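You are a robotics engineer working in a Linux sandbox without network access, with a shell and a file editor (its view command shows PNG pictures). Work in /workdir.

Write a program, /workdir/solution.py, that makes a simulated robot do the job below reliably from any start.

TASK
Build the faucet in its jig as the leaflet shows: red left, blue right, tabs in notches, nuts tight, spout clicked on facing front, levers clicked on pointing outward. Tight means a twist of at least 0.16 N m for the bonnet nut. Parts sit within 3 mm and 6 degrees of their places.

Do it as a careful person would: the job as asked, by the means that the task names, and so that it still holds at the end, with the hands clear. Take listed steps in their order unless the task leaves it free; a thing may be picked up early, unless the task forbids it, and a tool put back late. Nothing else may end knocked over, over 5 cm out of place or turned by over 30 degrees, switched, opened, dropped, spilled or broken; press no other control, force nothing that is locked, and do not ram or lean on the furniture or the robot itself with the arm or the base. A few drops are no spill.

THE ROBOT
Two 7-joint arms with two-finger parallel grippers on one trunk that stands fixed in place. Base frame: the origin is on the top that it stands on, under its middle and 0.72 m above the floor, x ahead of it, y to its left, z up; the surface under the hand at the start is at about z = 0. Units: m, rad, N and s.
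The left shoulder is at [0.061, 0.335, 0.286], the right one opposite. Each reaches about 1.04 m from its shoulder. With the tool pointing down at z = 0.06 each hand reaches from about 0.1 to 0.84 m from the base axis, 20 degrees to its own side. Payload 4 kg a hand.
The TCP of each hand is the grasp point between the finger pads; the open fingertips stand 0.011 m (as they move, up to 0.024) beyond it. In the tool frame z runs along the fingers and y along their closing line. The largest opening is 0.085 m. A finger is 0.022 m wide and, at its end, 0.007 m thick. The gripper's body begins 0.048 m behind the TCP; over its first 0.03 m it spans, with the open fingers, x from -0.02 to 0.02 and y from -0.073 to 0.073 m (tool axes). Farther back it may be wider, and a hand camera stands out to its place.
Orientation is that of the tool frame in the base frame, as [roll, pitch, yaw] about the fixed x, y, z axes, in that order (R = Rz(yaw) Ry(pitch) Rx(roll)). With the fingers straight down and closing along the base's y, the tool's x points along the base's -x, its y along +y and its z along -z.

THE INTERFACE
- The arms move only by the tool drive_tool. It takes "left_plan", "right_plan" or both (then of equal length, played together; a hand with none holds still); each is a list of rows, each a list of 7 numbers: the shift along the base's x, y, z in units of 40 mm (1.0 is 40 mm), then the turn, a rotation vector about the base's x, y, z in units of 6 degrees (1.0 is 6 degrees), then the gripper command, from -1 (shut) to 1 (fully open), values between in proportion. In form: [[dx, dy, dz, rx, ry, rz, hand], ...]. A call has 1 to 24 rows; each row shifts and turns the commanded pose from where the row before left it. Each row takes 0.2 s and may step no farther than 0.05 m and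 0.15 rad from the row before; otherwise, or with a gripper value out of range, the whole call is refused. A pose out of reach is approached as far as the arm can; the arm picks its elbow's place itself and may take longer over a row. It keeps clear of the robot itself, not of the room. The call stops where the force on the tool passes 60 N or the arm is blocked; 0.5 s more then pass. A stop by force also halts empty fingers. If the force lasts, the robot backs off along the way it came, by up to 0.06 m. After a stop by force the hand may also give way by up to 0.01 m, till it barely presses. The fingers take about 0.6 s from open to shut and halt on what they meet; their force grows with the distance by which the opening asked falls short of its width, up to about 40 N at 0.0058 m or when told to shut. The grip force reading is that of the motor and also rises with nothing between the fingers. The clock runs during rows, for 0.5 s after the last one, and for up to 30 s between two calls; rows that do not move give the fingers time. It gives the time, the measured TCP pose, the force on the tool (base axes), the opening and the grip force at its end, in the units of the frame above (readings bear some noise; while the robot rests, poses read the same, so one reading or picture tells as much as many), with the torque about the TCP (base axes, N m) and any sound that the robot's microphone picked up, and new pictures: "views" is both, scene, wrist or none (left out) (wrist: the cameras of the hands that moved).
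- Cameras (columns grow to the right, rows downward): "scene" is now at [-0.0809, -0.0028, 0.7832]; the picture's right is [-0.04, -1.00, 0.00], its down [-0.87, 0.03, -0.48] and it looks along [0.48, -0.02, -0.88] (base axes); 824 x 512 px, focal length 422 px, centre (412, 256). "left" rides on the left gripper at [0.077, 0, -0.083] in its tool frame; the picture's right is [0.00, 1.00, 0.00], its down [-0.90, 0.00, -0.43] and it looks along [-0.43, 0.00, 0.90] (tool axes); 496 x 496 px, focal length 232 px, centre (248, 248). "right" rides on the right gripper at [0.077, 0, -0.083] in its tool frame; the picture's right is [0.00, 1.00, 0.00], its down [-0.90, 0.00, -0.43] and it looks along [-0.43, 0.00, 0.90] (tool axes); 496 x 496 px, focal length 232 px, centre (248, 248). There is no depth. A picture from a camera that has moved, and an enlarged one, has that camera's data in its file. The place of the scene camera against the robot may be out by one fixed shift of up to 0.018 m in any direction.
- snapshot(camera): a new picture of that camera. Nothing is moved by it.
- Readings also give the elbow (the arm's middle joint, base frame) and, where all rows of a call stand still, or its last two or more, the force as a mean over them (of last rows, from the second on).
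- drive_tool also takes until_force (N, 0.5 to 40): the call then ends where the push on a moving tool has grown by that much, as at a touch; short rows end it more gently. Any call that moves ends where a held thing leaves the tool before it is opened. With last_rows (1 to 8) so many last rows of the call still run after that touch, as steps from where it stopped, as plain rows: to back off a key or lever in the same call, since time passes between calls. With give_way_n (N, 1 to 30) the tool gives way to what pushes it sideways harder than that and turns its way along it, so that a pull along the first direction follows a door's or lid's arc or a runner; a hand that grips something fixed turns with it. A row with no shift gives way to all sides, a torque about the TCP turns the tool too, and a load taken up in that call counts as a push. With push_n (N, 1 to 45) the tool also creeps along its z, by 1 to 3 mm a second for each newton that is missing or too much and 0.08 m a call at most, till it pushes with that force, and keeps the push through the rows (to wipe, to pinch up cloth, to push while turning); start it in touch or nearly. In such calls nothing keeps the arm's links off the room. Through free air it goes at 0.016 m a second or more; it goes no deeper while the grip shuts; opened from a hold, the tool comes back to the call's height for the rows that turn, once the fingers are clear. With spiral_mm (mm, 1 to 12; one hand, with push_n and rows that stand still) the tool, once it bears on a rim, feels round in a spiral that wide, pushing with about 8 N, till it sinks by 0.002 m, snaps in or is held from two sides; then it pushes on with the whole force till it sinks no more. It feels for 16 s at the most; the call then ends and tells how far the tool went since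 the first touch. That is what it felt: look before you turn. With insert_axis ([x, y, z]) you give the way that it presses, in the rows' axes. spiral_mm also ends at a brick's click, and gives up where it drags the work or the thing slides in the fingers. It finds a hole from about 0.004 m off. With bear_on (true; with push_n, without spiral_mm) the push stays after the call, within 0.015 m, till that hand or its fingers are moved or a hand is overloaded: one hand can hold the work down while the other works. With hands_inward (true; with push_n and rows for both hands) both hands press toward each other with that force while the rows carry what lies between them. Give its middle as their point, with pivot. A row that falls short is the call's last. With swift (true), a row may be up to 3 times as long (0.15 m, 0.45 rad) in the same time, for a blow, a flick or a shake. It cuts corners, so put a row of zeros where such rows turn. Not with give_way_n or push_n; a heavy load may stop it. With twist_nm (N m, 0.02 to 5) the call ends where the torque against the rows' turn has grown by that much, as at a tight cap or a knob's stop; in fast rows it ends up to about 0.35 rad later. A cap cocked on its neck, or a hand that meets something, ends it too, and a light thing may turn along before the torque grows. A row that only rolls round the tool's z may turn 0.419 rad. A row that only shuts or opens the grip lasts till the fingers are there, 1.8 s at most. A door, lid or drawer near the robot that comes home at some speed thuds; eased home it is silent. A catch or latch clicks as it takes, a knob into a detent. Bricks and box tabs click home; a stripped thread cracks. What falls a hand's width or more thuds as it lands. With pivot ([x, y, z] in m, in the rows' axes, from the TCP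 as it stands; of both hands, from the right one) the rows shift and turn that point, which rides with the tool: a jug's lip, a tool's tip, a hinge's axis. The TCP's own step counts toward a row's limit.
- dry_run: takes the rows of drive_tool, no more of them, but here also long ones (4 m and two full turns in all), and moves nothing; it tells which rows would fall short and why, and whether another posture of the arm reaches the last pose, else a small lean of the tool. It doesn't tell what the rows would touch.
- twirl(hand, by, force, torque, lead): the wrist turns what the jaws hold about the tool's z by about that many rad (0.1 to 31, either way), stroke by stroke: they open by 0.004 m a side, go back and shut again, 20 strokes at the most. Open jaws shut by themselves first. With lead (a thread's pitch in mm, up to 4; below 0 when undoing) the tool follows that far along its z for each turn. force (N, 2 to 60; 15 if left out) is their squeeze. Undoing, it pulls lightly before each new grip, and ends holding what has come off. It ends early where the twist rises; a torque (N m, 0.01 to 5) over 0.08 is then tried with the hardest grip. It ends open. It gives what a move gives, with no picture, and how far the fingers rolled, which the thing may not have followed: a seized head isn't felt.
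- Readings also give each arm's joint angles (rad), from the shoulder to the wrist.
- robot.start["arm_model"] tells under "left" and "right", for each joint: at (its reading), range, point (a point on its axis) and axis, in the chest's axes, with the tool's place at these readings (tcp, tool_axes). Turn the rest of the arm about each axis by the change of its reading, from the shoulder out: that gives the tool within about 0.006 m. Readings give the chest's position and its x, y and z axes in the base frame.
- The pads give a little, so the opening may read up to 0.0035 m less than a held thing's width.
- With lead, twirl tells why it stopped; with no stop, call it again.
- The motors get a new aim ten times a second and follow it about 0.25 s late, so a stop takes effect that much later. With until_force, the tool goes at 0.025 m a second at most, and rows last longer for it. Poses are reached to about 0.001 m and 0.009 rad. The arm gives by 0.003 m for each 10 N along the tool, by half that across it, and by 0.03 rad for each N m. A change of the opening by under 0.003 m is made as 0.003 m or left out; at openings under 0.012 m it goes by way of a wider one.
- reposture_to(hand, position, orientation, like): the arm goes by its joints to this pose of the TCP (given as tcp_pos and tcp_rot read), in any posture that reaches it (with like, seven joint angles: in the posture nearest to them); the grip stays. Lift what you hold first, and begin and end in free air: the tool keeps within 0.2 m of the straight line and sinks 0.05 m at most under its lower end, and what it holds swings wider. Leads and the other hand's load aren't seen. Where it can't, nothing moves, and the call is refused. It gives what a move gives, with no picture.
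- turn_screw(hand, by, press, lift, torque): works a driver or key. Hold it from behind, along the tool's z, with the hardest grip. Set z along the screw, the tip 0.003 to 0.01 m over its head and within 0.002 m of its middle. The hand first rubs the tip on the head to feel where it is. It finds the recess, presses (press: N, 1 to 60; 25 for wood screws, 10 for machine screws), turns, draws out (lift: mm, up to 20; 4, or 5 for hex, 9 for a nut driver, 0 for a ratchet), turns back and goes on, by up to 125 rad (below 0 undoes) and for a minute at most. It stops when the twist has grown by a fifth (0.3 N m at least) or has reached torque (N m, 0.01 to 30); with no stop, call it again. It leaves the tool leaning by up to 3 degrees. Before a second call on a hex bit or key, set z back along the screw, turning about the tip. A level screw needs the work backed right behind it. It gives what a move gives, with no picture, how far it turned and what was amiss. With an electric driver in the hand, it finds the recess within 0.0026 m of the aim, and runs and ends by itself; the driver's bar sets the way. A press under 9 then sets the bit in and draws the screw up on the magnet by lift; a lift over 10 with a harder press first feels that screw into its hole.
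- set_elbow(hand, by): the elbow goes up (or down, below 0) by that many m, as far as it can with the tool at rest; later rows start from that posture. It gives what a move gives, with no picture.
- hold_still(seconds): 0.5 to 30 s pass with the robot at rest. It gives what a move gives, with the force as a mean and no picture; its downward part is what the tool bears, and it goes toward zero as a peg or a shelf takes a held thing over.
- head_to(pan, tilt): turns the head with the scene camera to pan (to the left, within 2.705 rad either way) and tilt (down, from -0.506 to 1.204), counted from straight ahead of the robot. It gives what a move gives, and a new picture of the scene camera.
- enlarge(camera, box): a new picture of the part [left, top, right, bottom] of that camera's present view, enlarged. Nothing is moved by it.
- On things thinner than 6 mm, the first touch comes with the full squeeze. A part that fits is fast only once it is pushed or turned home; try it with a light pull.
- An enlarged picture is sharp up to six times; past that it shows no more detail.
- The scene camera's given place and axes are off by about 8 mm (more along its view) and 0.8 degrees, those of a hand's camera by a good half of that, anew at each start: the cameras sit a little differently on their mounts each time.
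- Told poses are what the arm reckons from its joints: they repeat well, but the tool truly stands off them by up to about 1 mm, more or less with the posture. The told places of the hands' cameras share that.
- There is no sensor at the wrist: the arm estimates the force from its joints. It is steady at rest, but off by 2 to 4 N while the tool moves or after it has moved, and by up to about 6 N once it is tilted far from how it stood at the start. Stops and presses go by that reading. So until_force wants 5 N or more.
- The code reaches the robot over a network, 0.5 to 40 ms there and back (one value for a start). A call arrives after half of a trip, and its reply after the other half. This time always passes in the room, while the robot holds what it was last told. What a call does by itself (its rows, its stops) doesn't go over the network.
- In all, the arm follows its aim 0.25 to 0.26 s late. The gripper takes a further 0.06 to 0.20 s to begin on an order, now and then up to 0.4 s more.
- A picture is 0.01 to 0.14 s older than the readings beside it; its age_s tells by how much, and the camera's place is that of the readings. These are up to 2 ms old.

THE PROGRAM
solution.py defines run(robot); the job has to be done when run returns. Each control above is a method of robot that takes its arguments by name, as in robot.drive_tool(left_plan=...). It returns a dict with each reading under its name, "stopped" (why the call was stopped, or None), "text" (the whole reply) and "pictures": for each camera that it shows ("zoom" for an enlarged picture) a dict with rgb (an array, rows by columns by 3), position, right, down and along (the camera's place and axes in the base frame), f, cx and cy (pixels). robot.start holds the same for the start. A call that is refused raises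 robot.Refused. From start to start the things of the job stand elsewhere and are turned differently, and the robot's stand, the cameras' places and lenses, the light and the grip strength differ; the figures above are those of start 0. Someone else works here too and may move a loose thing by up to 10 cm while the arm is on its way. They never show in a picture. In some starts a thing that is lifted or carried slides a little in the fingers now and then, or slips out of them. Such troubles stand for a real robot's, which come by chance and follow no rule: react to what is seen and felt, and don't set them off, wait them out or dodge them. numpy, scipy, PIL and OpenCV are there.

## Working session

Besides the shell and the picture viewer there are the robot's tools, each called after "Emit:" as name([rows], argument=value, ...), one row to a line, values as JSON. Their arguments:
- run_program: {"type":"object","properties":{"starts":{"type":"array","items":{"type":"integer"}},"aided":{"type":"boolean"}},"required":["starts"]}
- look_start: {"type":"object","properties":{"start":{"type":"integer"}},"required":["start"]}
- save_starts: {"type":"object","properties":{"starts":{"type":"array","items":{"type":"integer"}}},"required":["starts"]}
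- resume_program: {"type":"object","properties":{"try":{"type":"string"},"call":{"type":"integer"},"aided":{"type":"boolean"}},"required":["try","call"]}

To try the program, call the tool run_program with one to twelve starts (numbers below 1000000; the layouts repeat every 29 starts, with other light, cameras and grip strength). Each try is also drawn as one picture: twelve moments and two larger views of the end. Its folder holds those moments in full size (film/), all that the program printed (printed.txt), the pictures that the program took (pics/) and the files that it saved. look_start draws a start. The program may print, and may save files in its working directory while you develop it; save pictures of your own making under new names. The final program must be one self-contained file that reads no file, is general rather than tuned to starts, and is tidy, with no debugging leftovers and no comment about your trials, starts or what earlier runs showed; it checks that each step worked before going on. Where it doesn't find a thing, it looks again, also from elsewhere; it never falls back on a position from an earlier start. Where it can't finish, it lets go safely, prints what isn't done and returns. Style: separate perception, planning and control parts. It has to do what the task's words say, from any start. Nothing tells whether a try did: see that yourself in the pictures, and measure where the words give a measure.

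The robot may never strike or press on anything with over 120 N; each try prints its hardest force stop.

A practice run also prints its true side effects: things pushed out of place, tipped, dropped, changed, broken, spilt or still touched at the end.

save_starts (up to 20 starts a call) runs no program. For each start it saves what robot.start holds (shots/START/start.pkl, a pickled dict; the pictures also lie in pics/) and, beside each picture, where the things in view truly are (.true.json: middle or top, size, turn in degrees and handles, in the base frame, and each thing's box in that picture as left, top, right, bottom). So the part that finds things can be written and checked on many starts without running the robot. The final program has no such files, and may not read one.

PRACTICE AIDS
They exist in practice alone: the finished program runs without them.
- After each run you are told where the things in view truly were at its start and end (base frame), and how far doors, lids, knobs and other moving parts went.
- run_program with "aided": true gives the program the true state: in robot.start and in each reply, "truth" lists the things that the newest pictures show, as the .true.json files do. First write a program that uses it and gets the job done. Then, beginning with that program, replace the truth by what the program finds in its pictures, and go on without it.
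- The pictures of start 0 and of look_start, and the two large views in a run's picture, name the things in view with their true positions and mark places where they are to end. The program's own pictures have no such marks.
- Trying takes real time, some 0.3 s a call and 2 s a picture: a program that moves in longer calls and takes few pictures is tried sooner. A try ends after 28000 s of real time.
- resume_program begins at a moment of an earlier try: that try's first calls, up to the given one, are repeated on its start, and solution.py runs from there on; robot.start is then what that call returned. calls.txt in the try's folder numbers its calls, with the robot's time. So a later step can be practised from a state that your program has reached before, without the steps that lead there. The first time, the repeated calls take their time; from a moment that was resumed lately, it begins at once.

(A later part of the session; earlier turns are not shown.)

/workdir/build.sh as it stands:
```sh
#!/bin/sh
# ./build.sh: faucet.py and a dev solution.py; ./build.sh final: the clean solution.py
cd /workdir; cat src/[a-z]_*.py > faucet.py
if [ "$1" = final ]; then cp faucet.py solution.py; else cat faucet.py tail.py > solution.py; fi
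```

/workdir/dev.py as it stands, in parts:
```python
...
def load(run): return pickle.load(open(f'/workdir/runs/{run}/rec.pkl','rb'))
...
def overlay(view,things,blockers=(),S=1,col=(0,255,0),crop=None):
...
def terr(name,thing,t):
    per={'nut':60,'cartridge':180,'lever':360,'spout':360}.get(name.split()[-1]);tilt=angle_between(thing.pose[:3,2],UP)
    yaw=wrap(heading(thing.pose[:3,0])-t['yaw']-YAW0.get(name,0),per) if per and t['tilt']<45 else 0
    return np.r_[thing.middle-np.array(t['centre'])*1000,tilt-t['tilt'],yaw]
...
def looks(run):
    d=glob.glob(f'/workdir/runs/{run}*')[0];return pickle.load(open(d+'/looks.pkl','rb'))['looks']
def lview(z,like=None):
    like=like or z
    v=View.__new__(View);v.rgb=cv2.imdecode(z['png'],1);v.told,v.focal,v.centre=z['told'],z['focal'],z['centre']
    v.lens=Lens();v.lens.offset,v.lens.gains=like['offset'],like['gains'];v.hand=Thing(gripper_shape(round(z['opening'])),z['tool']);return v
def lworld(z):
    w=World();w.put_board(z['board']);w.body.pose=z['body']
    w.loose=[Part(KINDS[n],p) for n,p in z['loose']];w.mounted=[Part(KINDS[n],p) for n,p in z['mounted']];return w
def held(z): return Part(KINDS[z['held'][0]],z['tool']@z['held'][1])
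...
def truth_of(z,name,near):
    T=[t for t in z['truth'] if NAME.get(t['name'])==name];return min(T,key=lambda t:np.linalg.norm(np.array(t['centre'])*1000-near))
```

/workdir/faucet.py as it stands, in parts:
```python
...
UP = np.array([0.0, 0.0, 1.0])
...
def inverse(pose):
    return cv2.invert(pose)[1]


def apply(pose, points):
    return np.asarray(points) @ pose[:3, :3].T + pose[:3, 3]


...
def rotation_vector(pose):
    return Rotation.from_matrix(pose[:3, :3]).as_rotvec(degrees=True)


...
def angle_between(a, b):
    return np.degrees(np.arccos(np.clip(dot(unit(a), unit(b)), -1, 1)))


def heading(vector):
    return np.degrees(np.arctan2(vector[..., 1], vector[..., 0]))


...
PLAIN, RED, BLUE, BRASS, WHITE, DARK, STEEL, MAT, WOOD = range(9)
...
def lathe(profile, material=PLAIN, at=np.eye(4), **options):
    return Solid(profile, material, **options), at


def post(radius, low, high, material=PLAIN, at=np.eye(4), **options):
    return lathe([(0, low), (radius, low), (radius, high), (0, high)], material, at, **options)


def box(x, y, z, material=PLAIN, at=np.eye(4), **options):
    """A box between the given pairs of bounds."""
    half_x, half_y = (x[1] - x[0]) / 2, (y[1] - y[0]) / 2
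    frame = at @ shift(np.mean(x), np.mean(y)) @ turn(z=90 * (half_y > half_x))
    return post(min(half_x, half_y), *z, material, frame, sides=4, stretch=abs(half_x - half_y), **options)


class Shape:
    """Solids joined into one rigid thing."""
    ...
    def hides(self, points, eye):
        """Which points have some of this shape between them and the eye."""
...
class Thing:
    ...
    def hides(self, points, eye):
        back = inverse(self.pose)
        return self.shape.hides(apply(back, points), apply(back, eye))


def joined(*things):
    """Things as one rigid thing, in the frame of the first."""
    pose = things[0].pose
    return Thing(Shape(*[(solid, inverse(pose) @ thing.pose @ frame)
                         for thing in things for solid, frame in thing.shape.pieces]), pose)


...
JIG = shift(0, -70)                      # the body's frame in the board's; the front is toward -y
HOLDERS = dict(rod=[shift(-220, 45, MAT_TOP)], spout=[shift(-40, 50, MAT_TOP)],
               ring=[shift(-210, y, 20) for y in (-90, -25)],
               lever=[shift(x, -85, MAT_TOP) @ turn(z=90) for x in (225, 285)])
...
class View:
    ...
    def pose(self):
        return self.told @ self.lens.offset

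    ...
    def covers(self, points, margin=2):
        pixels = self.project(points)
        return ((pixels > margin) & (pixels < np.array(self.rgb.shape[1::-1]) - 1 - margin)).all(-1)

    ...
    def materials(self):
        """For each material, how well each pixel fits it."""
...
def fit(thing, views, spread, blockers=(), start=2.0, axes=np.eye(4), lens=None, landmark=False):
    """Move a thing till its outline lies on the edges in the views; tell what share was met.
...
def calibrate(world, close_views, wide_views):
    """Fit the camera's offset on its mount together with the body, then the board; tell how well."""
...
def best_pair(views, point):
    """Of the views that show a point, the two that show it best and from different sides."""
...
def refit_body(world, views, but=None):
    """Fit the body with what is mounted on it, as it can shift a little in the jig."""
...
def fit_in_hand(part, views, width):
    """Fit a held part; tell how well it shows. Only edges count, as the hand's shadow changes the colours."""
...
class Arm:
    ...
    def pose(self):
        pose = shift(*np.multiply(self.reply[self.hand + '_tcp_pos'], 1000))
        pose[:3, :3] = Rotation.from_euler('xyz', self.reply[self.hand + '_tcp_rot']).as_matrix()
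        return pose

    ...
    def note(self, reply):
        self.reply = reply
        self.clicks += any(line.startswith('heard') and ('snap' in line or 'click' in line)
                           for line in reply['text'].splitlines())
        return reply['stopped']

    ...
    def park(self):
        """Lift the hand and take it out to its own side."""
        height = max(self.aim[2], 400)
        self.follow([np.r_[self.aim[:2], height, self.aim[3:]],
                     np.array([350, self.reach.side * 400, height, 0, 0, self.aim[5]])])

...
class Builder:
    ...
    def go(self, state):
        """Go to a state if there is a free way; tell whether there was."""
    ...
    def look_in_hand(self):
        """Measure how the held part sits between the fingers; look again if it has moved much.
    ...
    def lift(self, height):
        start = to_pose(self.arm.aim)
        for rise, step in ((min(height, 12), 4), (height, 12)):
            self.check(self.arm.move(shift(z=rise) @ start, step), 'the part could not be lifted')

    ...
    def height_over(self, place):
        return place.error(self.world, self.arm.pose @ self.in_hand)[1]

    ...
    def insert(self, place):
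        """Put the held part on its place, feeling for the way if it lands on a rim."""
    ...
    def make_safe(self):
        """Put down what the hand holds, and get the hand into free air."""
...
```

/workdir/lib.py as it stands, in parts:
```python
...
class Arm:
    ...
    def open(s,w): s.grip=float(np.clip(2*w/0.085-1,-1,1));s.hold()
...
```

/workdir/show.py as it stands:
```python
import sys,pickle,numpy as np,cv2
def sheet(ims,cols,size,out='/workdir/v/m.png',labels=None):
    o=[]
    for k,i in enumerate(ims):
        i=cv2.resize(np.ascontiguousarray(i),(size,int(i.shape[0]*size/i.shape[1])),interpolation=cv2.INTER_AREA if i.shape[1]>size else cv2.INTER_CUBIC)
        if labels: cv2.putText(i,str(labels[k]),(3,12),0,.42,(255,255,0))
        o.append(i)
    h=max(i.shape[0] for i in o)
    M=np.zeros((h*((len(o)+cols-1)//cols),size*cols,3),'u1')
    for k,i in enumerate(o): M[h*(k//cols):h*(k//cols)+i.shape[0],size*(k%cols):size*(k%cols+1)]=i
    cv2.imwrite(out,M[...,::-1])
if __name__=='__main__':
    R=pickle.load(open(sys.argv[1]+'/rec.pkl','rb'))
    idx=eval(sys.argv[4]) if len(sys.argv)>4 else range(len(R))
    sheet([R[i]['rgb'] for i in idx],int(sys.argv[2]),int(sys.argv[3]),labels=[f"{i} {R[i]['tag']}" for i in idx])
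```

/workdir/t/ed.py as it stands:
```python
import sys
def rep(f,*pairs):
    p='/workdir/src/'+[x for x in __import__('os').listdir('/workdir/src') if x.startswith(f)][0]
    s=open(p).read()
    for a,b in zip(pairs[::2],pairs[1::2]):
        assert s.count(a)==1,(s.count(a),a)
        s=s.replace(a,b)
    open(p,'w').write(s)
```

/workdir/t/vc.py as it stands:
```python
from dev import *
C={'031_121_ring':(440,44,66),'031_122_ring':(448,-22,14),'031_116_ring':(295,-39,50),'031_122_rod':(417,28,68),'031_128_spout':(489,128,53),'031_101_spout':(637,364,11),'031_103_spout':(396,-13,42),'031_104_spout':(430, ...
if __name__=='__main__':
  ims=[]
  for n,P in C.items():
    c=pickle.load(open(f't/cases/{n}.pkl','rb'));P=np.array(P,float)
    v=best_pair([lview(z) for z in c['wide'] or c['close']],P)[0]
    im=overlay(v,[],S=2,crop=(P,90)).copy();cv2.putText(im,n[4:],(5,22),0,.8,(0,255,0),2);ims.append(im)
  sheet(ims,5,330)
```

```bash
cd /workdir; export OPENBLAS_NUM_THREADS=1 PYTHONPATH=$PYTHONPATH:/workdir; cat > t/t_rel.py <<'E'
from dev import *
ims=[]
for run in sys.argv[1:]:
    L=looks(run)
    for i,z in enumerate(L):
        if 'look_in_hand' in z['tag'] and z['held'][0]=='rod' and 'set_down' not in z['tag']:
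            w=lworld(z);v=lview(z);p=held(z);fit_in_hand(p,[v],13.6)
            fixed=[q for q in w.mounted if q.kind.name not in('bell','collar','rod','ring')]
            f=joined(w.body,*fixed);others=[q for q in w.mounted if q not in fixed]+[p]
            s=fit(f,[v],[1,1,.1,.02,.02,.7],others,start=1.5,landmark=True)
            print(run,i,z['tag'][-2],'tilt',round(angle_between(z['tool'][:3,2],-UP)),round(s,2),'body change',(f.pose-w.body.pose)[:2,3],'tip-guide',apply(inverse(f.pose),p.pose[:3,3])-[0,23,88],'true',terr('rod',p,truth_of(z,'rod',p.middle)))
            if run.endswith('122') and len(ims)<3: ims.append(overlay(v,[f,p],others+[f],S=2,crop=(p.pose[:3,3],30)))
sheet(ims,3,560)
E
python t/t_rel.py 031_start122 031_start114 031_start103 031_start110 031_start112 030_start15 030_start29 030_start53 030_start65
```

```text
031_start122 447 carry tilt 60 0.41 body change [0.47 0.75] tip-guide [ 0.43 -0.25 11.48] true [-0.14  0.06  0.21 -0.75  0.  ]
031_start122 448 insert tilt 60 0.4 body change [0.43 0.74] tip-guide [ 0.33  1.21 -0.06] true [ 0.04  0.8  -0.33 -0.76  0.  ]
031_start122 449 insert tilt 60 0.38 body change [0.31 0.83] tip-guide [ 0.38  1.38 -0.02] true [ 0.01  0.93 -0.32 -1.32  0.  ]
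031_start114 125 carry tilt 60 0.32 body change [-0.73  0.23] tip-guide [-1.07  1.34 11.67] true [-0.56 -0.24 -0.13 -0.55  0.  ]
031_start103 145 carry tilt 0 0.66 body change [-0.34  0.09] tip-guide [ 0.01 -0.58 11.43] true [-0.28 -0.45  0.58  0.94  0.  ]
031_start110 85 carry tilt 0 0.71 body change [-0.22 -1.1 ] tip-guide [ 0.5  -0.01 10.14] true [ 0.   -0.84  0.32  0.44  0.  ]
031_start112 104 carry tilt 10 0.68 body change [0.24 0.37] tip-guide [ 0.69 -0.8  12.21] true [-0.28  0.67 -0.72  0.34  0.  ]
030_start15 78 insert tilt 10 0.5 body change [-1.02  0.81] tip-guide [-1.46 -0.01 12.86] true [-0.25  0.12  0.08  0.27  0.  ]
030_start29 79 insert tilt 0 0.74 body change [-0.35 -0.69] tip-guide [-0.64 -0.98 11.71] true [-0.46 -0.61 -0.22  0.1   0.  ]
030_start65 76 insert tilt 0 0.59 body change [ 0.7  -0.23] tip-guide [ 0.05 -1.38 11.49] true [-0.86 -0.13  0.94  0.6   0.  ]
```

View /workdir/v/m.png

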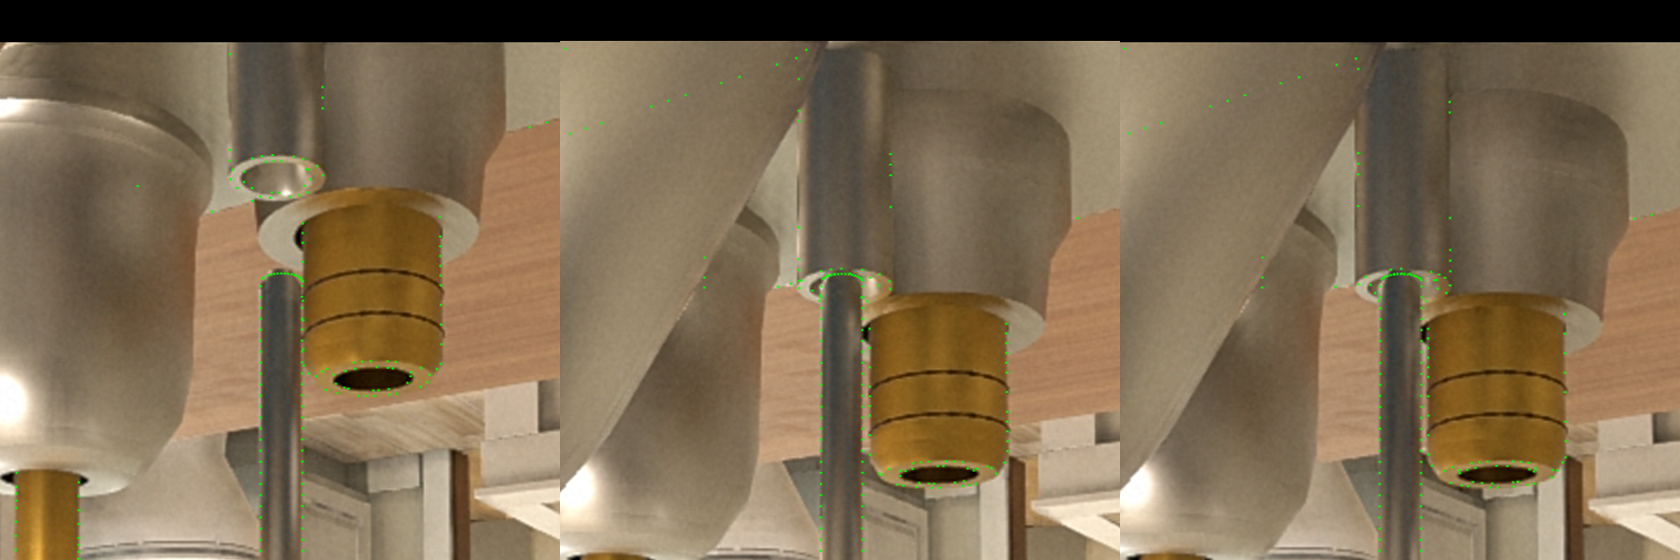

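```bash
cd /workdir; cat > t/ins.py <<'E'
import glob,re,sys,collections
n=collections.Counter()
for f in sorted(sum([glob.glob(f'/workdir/runs/{r}*/log.txt') for r in sys.argv[1:]],[])):
    cur=None;place=''
    for l in open(f):
        m=re.match(r'\s*\d+ +fill (.*?) =',l)
        if m: place=m.group(1)
        if re.match(r'\s*\d+ +insert',l): cur=[]
        elif cur is not None:
            if '<push_on' in l: cur.append(re.sub(r'\s+',' ',l.split('at')[1]).strip())
            elif 'spiral' in l: cur.append('SPIRAL')
            elif re.match(r'\s*\d+ +(drive_home|SETBACK)',l):
                n[place.split()[-1],len(cur)>1]+=1
                if len(cur)>1: print(f.split('/')[-2],place,cur,l.split()[1])
                cur=None
print(sorted(n.items()))
E
python t/ins.py 028 029 030 031
```

```text
030_start15 right bell ['[ 0.1 33.4 0.2 0. ]', '[ 0.1 32.8 0.3 0. ]', 'SPIRAL', '[ 0.5 20.9 3.5 0. ]', '[ 1.2 16.9 0.1 0. ]', 'SPIRAL', '[ 1.2 -0.2 8. 0. ]'] drive_home
030_start18 left ring ['[ 0.3 35.8 0.1 0. ]', '[ 0.4 35.4 0.1 0. ]', 'SPIRAL', '[2.2 0.7 0.4 0. ]'] drive_home
030_start18 right bell ['[ 0.5 33.3 0.3 0. ]', '[ 0.8 32.3 0.1 0. ]', 'SPIRAL', '[3.2 0.2 4. 0. ]'] drive_home
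030_start18 right lever ['[0.6 8.2 0.7 0. ]', '[ 1.1 0.2 0.3 -0.1]'] drive_home
030_start49 left ring ['[ 0.7 31.6 0.5 0. ]', '[0.7 0.9 0.1 0. ]'] drive_home
030_start57 left lever ['[0.1 6.6 0.1 0.3]', '[ 0.5 -1.6 0.3 -0.2]'] drive_home
030_start65 collar ['[ 0.9 37.6 0.2 0. ]', '[0.8 1. 0.1 0. ]'] drive_home
030_start65 left lever ['[ 1. 8.5 0.3 -0. ]', '[ 1.3 7.7 0.6 -0.3]', 'SPIRAL', '[ 2.6 0.2 0.1 -1.4]'] drive_home
030_start68 left nut ['[0.7 9.6 0.3 0. ]', '[0.9 5.4 0.3 0. ]'] drive_home
031_start101 spout ['[ 0.5 20.2 0.3 0.1]', '[ 0.3 22.1 0.3 0. ]', 'SPIRAL', '[ 5.6 -2.3 3.5 -1.6]'] drive_home
031_start101 spout ['[ 1.5 18.5 0.3 0.1]', '[ 0.6 18.5 0.3 0.1]', 'SPIRAL', '[ 3.8 17.3 0.7 -0.3]', '[ 0.7 17.4 0.2 0.3]', 'SPIRAL', '[ 3.3 15.4 0.5 -0.1]', '[ 1. 15.5 0.2 0. ]', 'SPIRAL', '[ 3.8 12.6 0.7 -0.2]'] SETBACK
031_start101 spout ['[ 1.2 24. 0.5 0.2]', '[ 4.6 19.4 1. 0.6]', 'SPIRAL', '[ 1.1 6.2 3.6 -1.8]'] drive_home
031_start103 right lever ['[ 1.1 7.1 0.3 -0. ]', '[ 0.8 -0.7 0.5 -0.2]'] drive_home
031_start108 spout ['[ 0.8 18.7 0.2 0. ]', '[ 0.4 18.6 0.1 0.1]', 'SPIRAL', '[ 5.5 16. 6.8 1.5]', '[ 0.9 16.5 0.3 0.3]', 'SPIRAL', '[ 2.9 14. 0.3 0.2]', '[0.6 1.4 0.1 0.3]'] drive_home
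031_start112 spout ['[ 0.8 23.3 0.4 0. ]', '[ 0.8 18.1 0.4 -0.3]', 'SPIRAL', '[ 1.5 17.3 1.2 1.3]', '[1.4 0.3 0.2 0.1]'] drive_home
031_start121 left bell ['[0.9 4.1 0.4 0. ]', '[0.9 4.4 0.2 0. ]', 'SPIRAL', '[2.2 2.6 1.2 0. ]'] drive_home
031_start121 spout ['[ 1.1 18.1 0.2 0.1]', '[ 0.3 17.9 0.3 0.1]', 'SPIRAL', '[ 3.7 16.3 0.3 0. ]', '[ 0.6 15.8 0. -0.1]', 'SPIRAL', '[ 1.2 19.8 11.3 2.2]', '[ 0.2 1.8 0.5 -0.1]'] drive_home
031_start122 left bell ['[1.3 4.2 0.2 0. ]', '[0.7 4.7 0.2 0. ]', 'SPIRAL', '[3.7 0.7 1. 0. ]'] drive_home
031_start122 lift rod ['[ 0.4 23.7 0. 0. ]', '[ 0.2 24.1 0.2 0. ]', 'SPIRAL', '[ 1.8 20.4 0.6 0. ]', '[ 0.8 -1.6 0.8 0. ]'] drive_home
031_start122 left lever ['[ 1. 6.6 0.3 -0.2]', '[ 1.6 -0.8 0.3 0.3]'] drive_home
031_start128 right nut ['[0. 9.6 0.3 0. ]', '[0.3 9.2 0.1 0. ]', 'SPIRAL', '[2.6 6. 1. 0. ]'] drive_home
031_start128 spout ['[ 1.6 21. 0.4 0.6]', '[ 0.1 14.6 0.2 -0. ]', 'SPIRAL', '[26.4 23.7 2.4 22.3]', '[ 5. 25.4 1.7 8. ]', 'SPIRAL', '[ 9.6 16.6 27.8 10.1]', '[10.1 22.5 24.5 9.8]', 'SPIRAL', '[ 7.2 16. 23.8 10.6]'] SETBACK
031_start128 spout ['[ 1.9 22.2 0.8 0.8]', '[ 2. 20.2 0.5 0.1]', 'SPIRAL', '[ 4.1 19.5 15.5 -3.7]', '[ 0.2 22.2 0.1 0.1]', 'SPIRAL', '[ 7.3 8.2 2.1 -2.5]', '[ 2.1 19.3 0.4 0.2]', 'SPIRAL', '[ 6.2 -2.1 4.5 -0. ]'] drive_home
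[(('bell', False), 33), (('bell', True), 4), (('cartridge', False), 42), (('collar', False), 17), (('collar', True), 1), (('lever', False), 31), (('lever', True), 5), (('nut', False), 33), (('nut', True), 2), (('ring', False), 38), (('ring', True), 2), (('rod', False), 16), (('rod', True), 1), (('spout', False), 13), (('spout', True), 8)]
```

```bash
cd /workdir/t; cat > e40.py <<'E'
from ed import rep
rep('e',
'''        stopped = self.note(self.robot.reposture_to(
            hand=self.hand, position=(self.easy_pose[:3, 3] / 1000).tolist(), like=self.EASY_JOINTS.tolist(),
            orientation=Rotation.from_matrix(self.easy_pose[:3, :3]).as_euler('xyz').tolist()))
        self.aim = self.state
        return stopped
''','''        position, angles = self.easy_pose[:3, 3] / 1000, Rotation.from_matrix(self.easy_pose[:3, :3])
        with contextlib.suppress(self.robot.Refused):
            self.note(self.robot.reposture_to(hand=self.hand, like=self.EASY_JOINTS.tolist(),
                                              position=position.tolist(), orientation=angles.as_euler('xyz').tolist()))
            self.aim = self.state
        return self.reply['stopped']
'''.replace('''        position, angles = self.easy_pose[:3, 3] / 1000, Rotation.from_matrix(self.easy_pose[:3, :3])
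''','''        position = (self.easy_pose[:3, 3] / 1000).tolist()
        angles = Rotation.from_matrix(self.easy_pose[:3, :3]).as_euler('xyz').tolist()
''').replace('''like=self.EASY_JOINTS.tolist(),
                                              position=position.tolist(), orientation=angles.as_euler('xyz').tolist()))''','''position=position, orientation=angles,
                                              like=self.EASY_JOINTS.tolist()))'''),
'''        """Give a contorted arm its easy posture back, high over the table."""
        arm = self.arm
        if arm.is_contorted and self.go(''','''        """Give a contorted arm its easy posture back, high over the table and with an empty hand."""
        arm = self.arm
        if arm.is_contorted and not self.held and self.go(''',
'''        """Measure how the held part sits between the fingers; look again if it has moved much.

        The hand's camera sees a long part end on, so the head's camera helps with it.
''','''        """Measure how the held part sits between the fingers, again if it has moved much; give the view.

        The hand's camera sees a long part end on, so the head's camera helps with it.
''',
'''[:3, 3]) < 6:
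                return

    # ---- handling''','''[:3, 3]) < 6:
                break
        return views[0]

    # ---- handling''',
'''            self.lift(place.entry + 5 - self.height_over(place))
''','''            self.lift(place.entry + 5 - self.height_over(place))
            refit_body(self.world, [self.look_in_hand()])
''',
'''            except (Setback, self.robot.Refused, ValueError, cv2.error) as setback:
                print(f'{place.name}: {setback}')
''','''            except self.setbacks as setback:
                print(f'{place.name}: {setback}')
''',
'''            except Setback:
                if self.held:''','''            except self.setbacks:
                if self.held:''',
'''        self.failed_grips = []           # tool poses in which a part could not be taken
''','''        self.failed_grips = []           # tool poses in which a part could not be taken
        self.setbacks = Setback, robot.Refused, ValueError, cv2.error
''',
'''        if self.arm:
            self.make_safe()
            self.arm.park()
''','''        for step in (self.make_safe, self.arm.park) if self.arm else ():
            with contextlib.suppress(*self.setbacks):
                step()
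''',
'''                part.fast |= place.finish == 'click' and self.arm.clicks > clicks
''','''                part.fast |= place.finish == 'press' or place.finish == 'click' and self.arm.clicks > clicks
''',
'''(part.fast or place.finish in ('', 'press'))''','''(part.fast or not place.finish)''')
rep('a','import functools','import contextlib\nimport functools')
rep('b','# it has clicked on, or has been screwed tight','# it has been pressed in, clicked on or screwed tight')
rep('c','''    """Fit the body with what is mounted on it, as it can shift a little in the jig."""
    faucet = joined(world.body, *[part for part in world.mounted if part is not but])
    others = [thing for thing in [*world.loose, but] if thing]
''','''    """Fit the body with what is fast on it, as it can shift a little in the jig."""
    fast = [part for part in world.mounted if part.fast and part is not but]
    faucet, others = joined(world.body, *fast), {*world.loose, *world.mounted, but} - {*fast, None}
''')
E
python e40.py; cd ..; ./build.sh; export OPENBLAS_NUM_THREADS=1 PYTHONPATH=$PYTHONPATH:/workdir; cat > t/jig.py <<'E'
from dev import *
L=looks('030_start15');ims=[]
z1=[z for z in L if 'inspect' in z['tag']][0]
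for z in L[6:10]:
    v=lview(z,z1);w=lworld(z1);ims.append(overlay(v,[w.fixtures,w.body],[w.fixtures,w.body],S=1))
sheet(ims,2,800)
E
python t/jig.py
```

```text
(no output)
```

View /workdir/v/m.png

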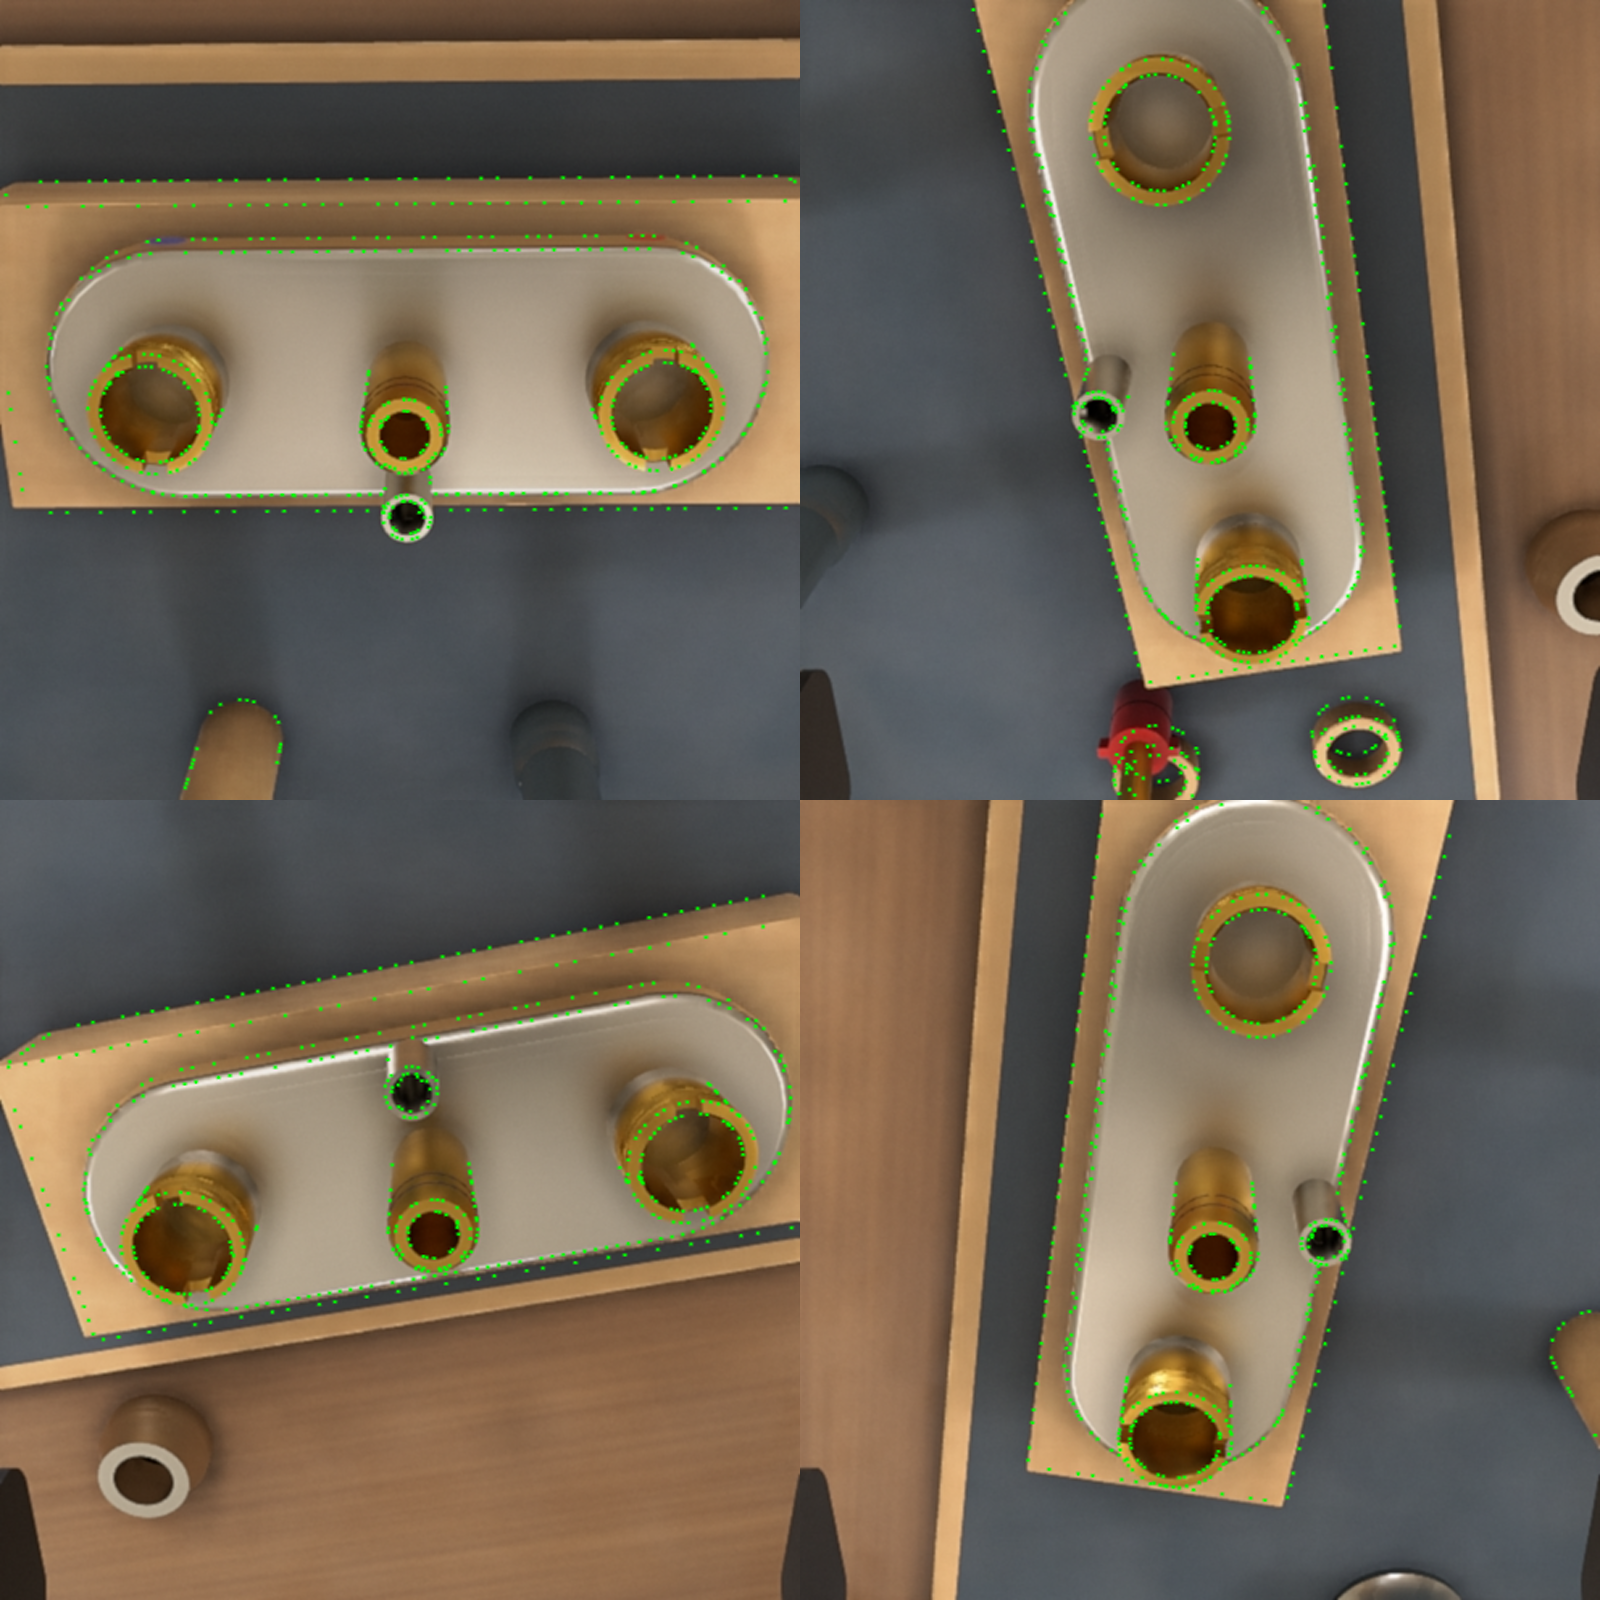

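```bash
cd /workdir; export OPENBLAS_NUM_THREADS=1 PYTHONPATH=$PYTHONPATH:/workdir; cat > t/jig2.py <<'E'
from dev import *
D=[]
for r in ('030_start15','030_start29','030_start53','030_start65'):
    L=looks(r);z1=[z for z in L if 'inspect' in z['tag']][0]
    D.append(([lview(z,z1) for z in L[6:10]],lworld(z1)))
    if r=='030_start15': print([t for t in z1['truth'] if 'jig' in t['name'] or 'body' in t['name']],[t for t in L[7]['truth'] if 'jig' in t['name'] or 'body' in t['name']])
R=[]
for hx,hy,top in itertools.product((92,93,94,95,96),(33,34,35),(46,48,50)):
    s=0
    for views,w in D:
        J=Thing(Shape(box((-hx,hx),(-hy,hy),(12,top),WOOD,step=3)),w.board.pose@JIG)
        s+=fit(J,views,[1,1,.01,.01,.01,.5],[w.body],start=1)
    R.append((round(s/4,3),hx,hy,top))
print(sorted(R)[::-1][:8])
c=pickle.load(open('t/cases/031_116_ring.pkl','rb'))
L=looks('031_start122');ims=[]
# low views of the jig
C=[(angle_between(z['tool'][:3,2],-UP),i) for i,z in enumerate(L) if 'look_in_hand' in z['tag'] or 'take' in z['tag']]
for r in ('031_start122','031_start114','031_start112','031_start121'):
  for z in looks(r):
    if z['told'][2,3]<190:
        v=lview(z);w=lworld(z)
        for x in(-88,88):
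            P=apply(w.body.pose,[x,0,50])
            if v.covers(P,60) and not v.hand.hides(P[None],v.eye)[0] and not any(t.hides(P[None],v.eye)[0] for t in [w.body,*w.mounted]) and len(ims)<6: ims.append(overlay(v,[w.body],[w.body,*w.mounted],S=3,crop=(P,40)))
sheet(ims,3,500)
E
python t/jig2.py
```

```text
[{'name': 'faucet body', 'centre': [0.42, 0.062, 0.06], 'size': [0.158, 0.056, 0.088], 'yaw': 180.0, 'tilt': 0, 'foot_top_z': [0.016, 0.104]}] [{'name': 'faucet body', 'centre': [0.42, 0.062, 0.06], 'size': [0.158, 0.056, 0.088], 'yaw': 180.0, 'tilt': 0, 'foot_top_z': [0.016, 0.104]}]
[(np.float64(0.723), 95, 35, 48), (np.float64(0.635), 93, 34, 48), (np.float64(0.568), 94, 35, 50), (np.float64(0.565), 92, 34, 48), (np.float64(0.564), 95, 35, 50), (np.float64(0.546), 96, 35, 46), (np.float64(0.543), 95, 34, 48), (np.float64(0.54), 96, 34, 48)]
```

View /workdir/v/m.png

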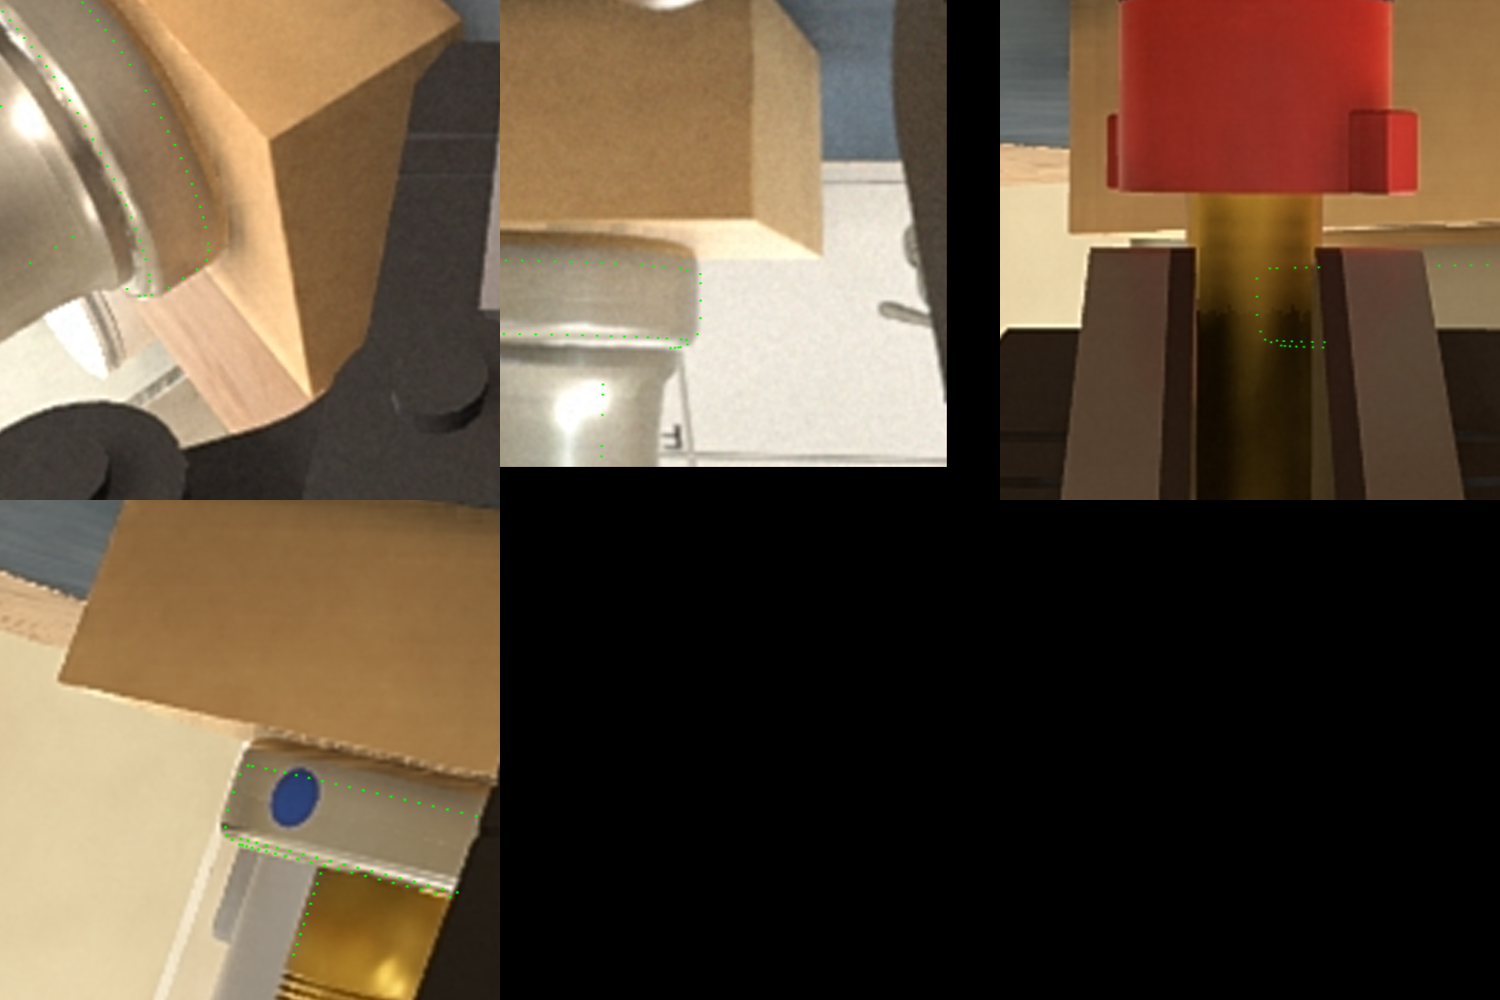

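```bash
cd /workdir; export OPENBLAS_NUM_THREADS=1 PYTHONPATH=$PYTHONPATH:/workdir; cat > t/t_cal2.py <<'E'
from dev import *
for r in ('030_start15','030_start29','030_start53','030_start65','030_start18','030_start77'):
    L=looks(r);z=L[6];w=lworld(z);V=[lview(q,z) for q in L[:10]]
    for v in V: v.lens=V[0].lens
    s=calibrate(w,V[6:10],V[:6]);t=[t for t in L[7]['truth'] if 'body' in t['name']][0]
    print(r,round(s,2),w.body.pose[:3,3],round(heading(w.body.pose[:3,0]),1),t['centre'][:2],w.board.pose[:2,3],round(heading(w.board.pose[:3,0]),2),V[0].lens.offset[:3,3],rotation_vector(V[0].lens.offset))
E
python t/t_cal2.py; cd t; cat > e41.py <<'E'
from ed import rep
rep('b','box((-91, 91), (-35, 35), (11, 52), WOOD, JIG, step=4)','box((-95, 95), (-35, 35), (11, 48), WOOD, JIG, step=4)',
'lathe([(0, 53), (28, 53), (28, 61)','lathe([(0, 48), (27, 48), (28, 49.5), (28, 61)',
'lathe([(2.6, 63), (5, 63), (5, 88), (3.7, 88, DARK), (2.6, 85)]','lathe([(3.4, 63), (5, 63), (5, 88), (3.7, 88, DARK), (3.4, 85)]')
E
python e41.py; cd ..; ./build.sh; python t/t_cal2.py; cat > t/peg.py <<'E'
from dev import *
D=[];ims=[]
for r in ('031_start103','031_start104','031_start110'):
    c=pickle.load(open(f't/cases/{r.replace("start","")}_spout.pkl','rb'));w=lworld(c['wide'][0]);P=w.board.pose@HOLDERS['spout'][0]
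    V=[v for v in map(lview,c['wide']) if v.covers(P[:3,3],30) and not v.hand.hides(P[None,:3,3],v.eye)[0]];D.append((P,V))
R=sorted((round(sum(fit(Thing(Shape(post(r,0,h,WOOD)),P),V,[.5,.5,.01,.01,.01,.01],start=1) for P,V in D)/3,2),r,h) for r in (6,6.5,7,7.5,8) for h in range(8,22,2))[::-1]
print(R[:8]);_,r,h=R[0]
for P,V in D:
    for v in V[:4]: ims.append(overlay(v,[Thing(Shape(post(r,0,h,WOOD)),P)],S=4,crop=(P[:3,3],30)))
sheet(ims,6,260)
E
python t/peg.py
```

```text
030_start15 0.64 [420.21  62.17   0.04] -180.0 [0.42, 0.062] [420.12  -8.14] 179.95 [-0.01  0.68 -3.95] [ 0.01 -0.53  0.38]
030_start29 0.69 [379.36 -62.57  -0.09] -0.1 [0.38, -0.062] [379.38   7.35] -0.05 [ 0.45 -3.97 -2.52] [0.6  0.09 0.16]
030_start53 0.61 [380.44 -61.63   0.07] -0.0 [0.38, -0.062] [380.19   7.95] -0.02 [2.15 2.95 0.26] [ 0.12  0.04 -0.33]
030_start65 0.64 [379.52 -63.17   0.09] -0.0 [0.38, -0.062] [379.64   6.86] -0.02 [-4.28  0.39 -1.45] [-0.27 -0.24 -0.26]
030_start18 0.62 [419.21  62.59   0.16] 179.9 [0.42, 0.062] [418.67  -7.16] 179.93 [2.81 2.49 5.93] [-0.31  0.07 -0.25]
030_start77 0.6 [419.39  62.34   0.12] 179.9 [0.42, 0.062] [419.43  -8.45] 179.92 [-1.33 -2.13  0.33] [-0.27 -0.34 -0.21]
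030_start15 0.62 [420.17  62.32   0.03] -180.0 [0.42, 0.062] [420.07  -7.91] 179.95 [ 0.02  0.95 -3.69] [ 0.09 -0.54  0.38]
030_start29 0.66 [379.33 -62.61  -0.09] -0.0 [0.38, -0.062] [379.41   7.29] -0.05 [ 0.47 -3.85 -2.44] [0.64 0.08 0.16]
030_start53 0.6 [380.45 -61.78   0.08] -0.0 [0.38, -0.062] [380.27   7.97] -0.01 [2.19 3.04 0.31] [ 0.15  0.04 -0.34]
030_start65 0.63 [379.46 -63.11   0.09] -0.1 [0.38, -0.062] [379.51   6.73] -0.02 [-4.36  0.59 -0.91] [-0.2  -0.22 -0.23]
030_start18 0.61 [419.22  62.62   0.17] 179.9 [0.42, 0.062] [418.93  -7.09] 179.92 [2.71 2.59 6.09] [-0.27  0.1  -0.24]
030_start77 0.59 [419.37  62.36   0.11] 179.9 [0.42, 0.062] [419.41  -8.35] 179.93 [-1.37 -2.02  0.35] [-0.23 -0.33 -0.22]
[(np.float64(0.75), 8, 18), (np.float64(0.74), 8, 16), (np.float64(0.73), 7.5, 16), (np.float64(0.72), 7.5, 18), (np.float64(0.68), 7, 16), (np.float64(0.67), 8, 20), (np.float64(0.64), 7, 18), (np.float64(0.63), 7.5, 20)]
```

View /workdir/v/m.png

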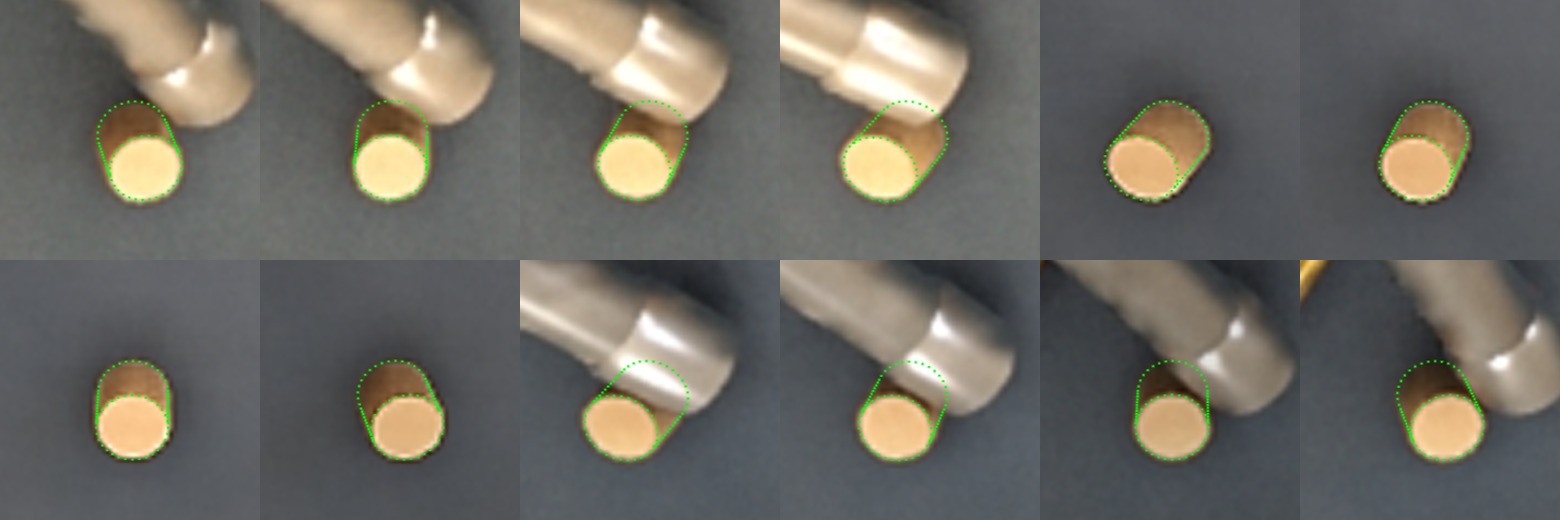

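```bash
cd /workdir/t; cat > e42.py <<'E'
from ed import rep
rep('b','''              post(11.5, -1, 59.5''','''              post(7.8, -1, 17, WOOD, HOLDERS['spout'][0], step=2),
              post(11.5, -1, 59.5''')
E
python e42.py; cd ..; ./build.sh; export OPENBLAS_NUM_THREADS=1 PYTHONPATH=$PYTHONPATH:/workdir; cat > t/vr.py <<'E'
from dev import *
sys.path.insert(0,'t');from vc import C
ims=[]
for n in ('031_121_ring','031_122_ring','031_116_ring','031_122_rod'):
    c=pickle.load(open(f't/cases/{n}.pkl','rb'));P=np.array(C[n],float);print(n,len(c['wide']),len(c['close']))
    for v in best_pair([lview(z) for z in c['wide'][:6]],P):
        ims.append(overlay(v,[],S=2,crop=(P,60)))
        m=v.materials()[WHITE];v.rgb=np.dstack([m*255]*3).astype('u1');ims.append(overlay(v,[],S=2,crop=(P,60)))
sheet(ims,4,330)
E
python t/vr.py
```

```text
031_121_ring 18 4
031_122_ring 18 6
031_116_ring 18 6
031_122_rod 18 6
```

View /workdir/v/m.png

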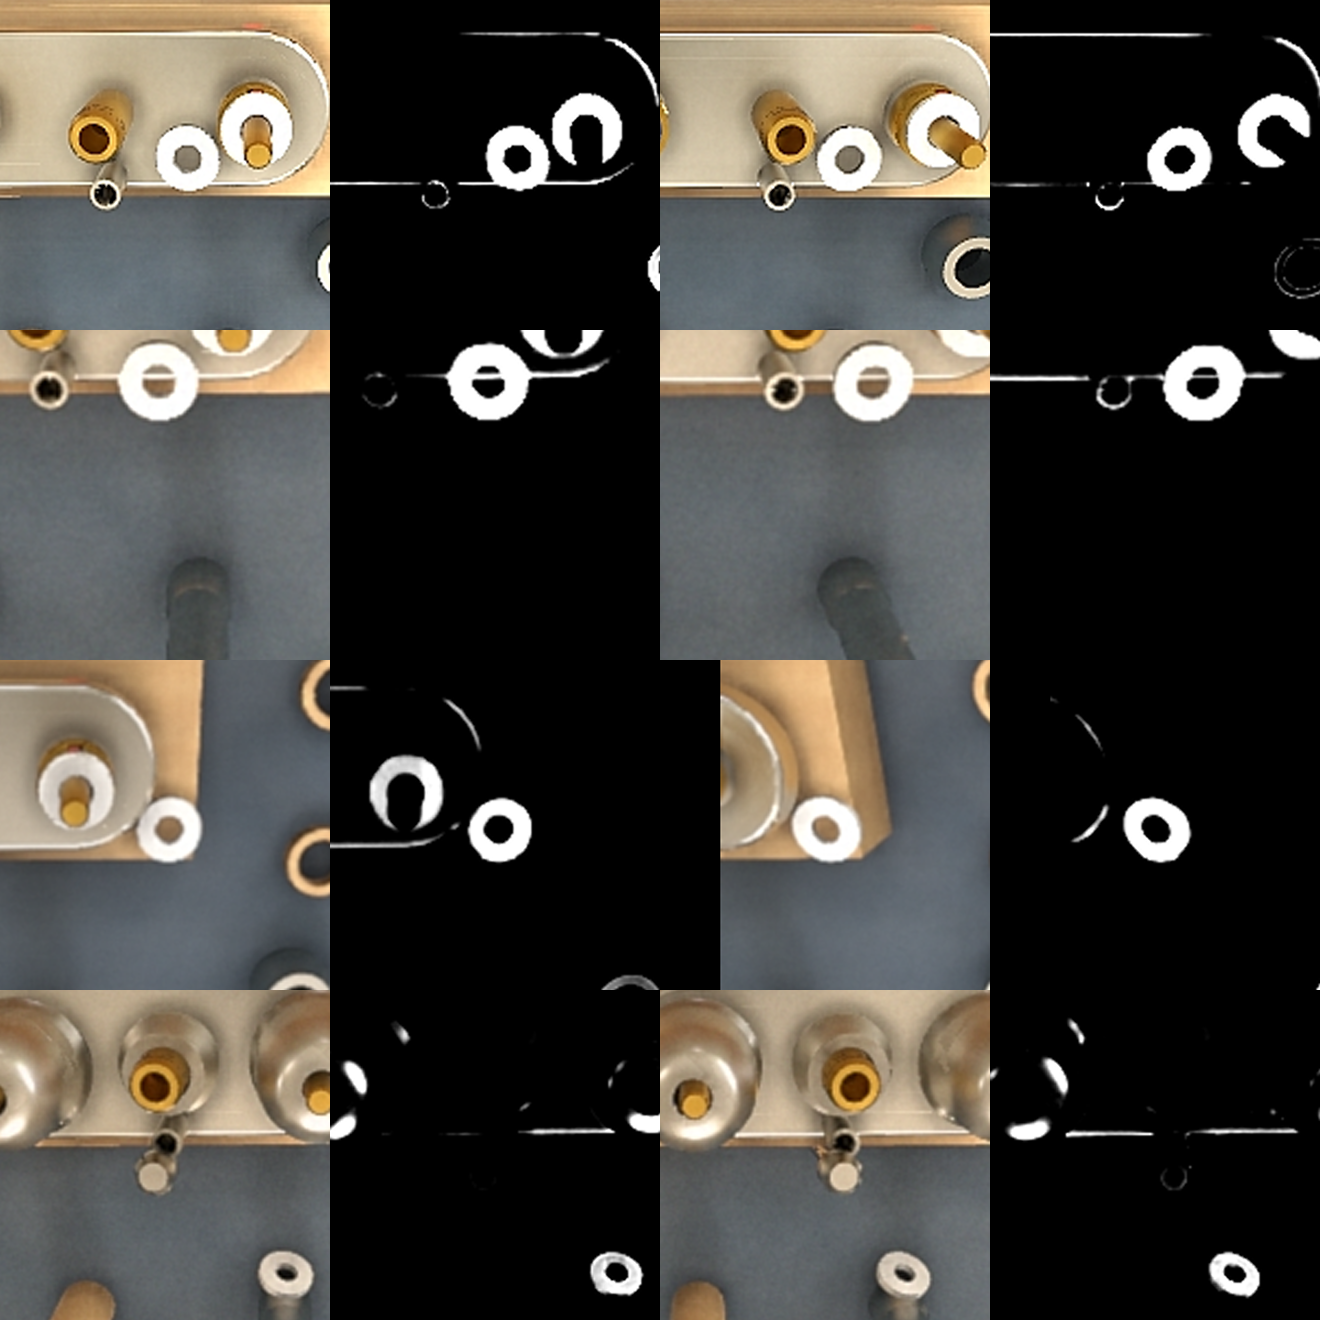

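```bash
cd /workdir; export OPENBLAS_NUM_THREADS=1 PYTHONPATH=$PYTHONPATH:/workdir; python t/vc.py
```

```text
(no output)
```

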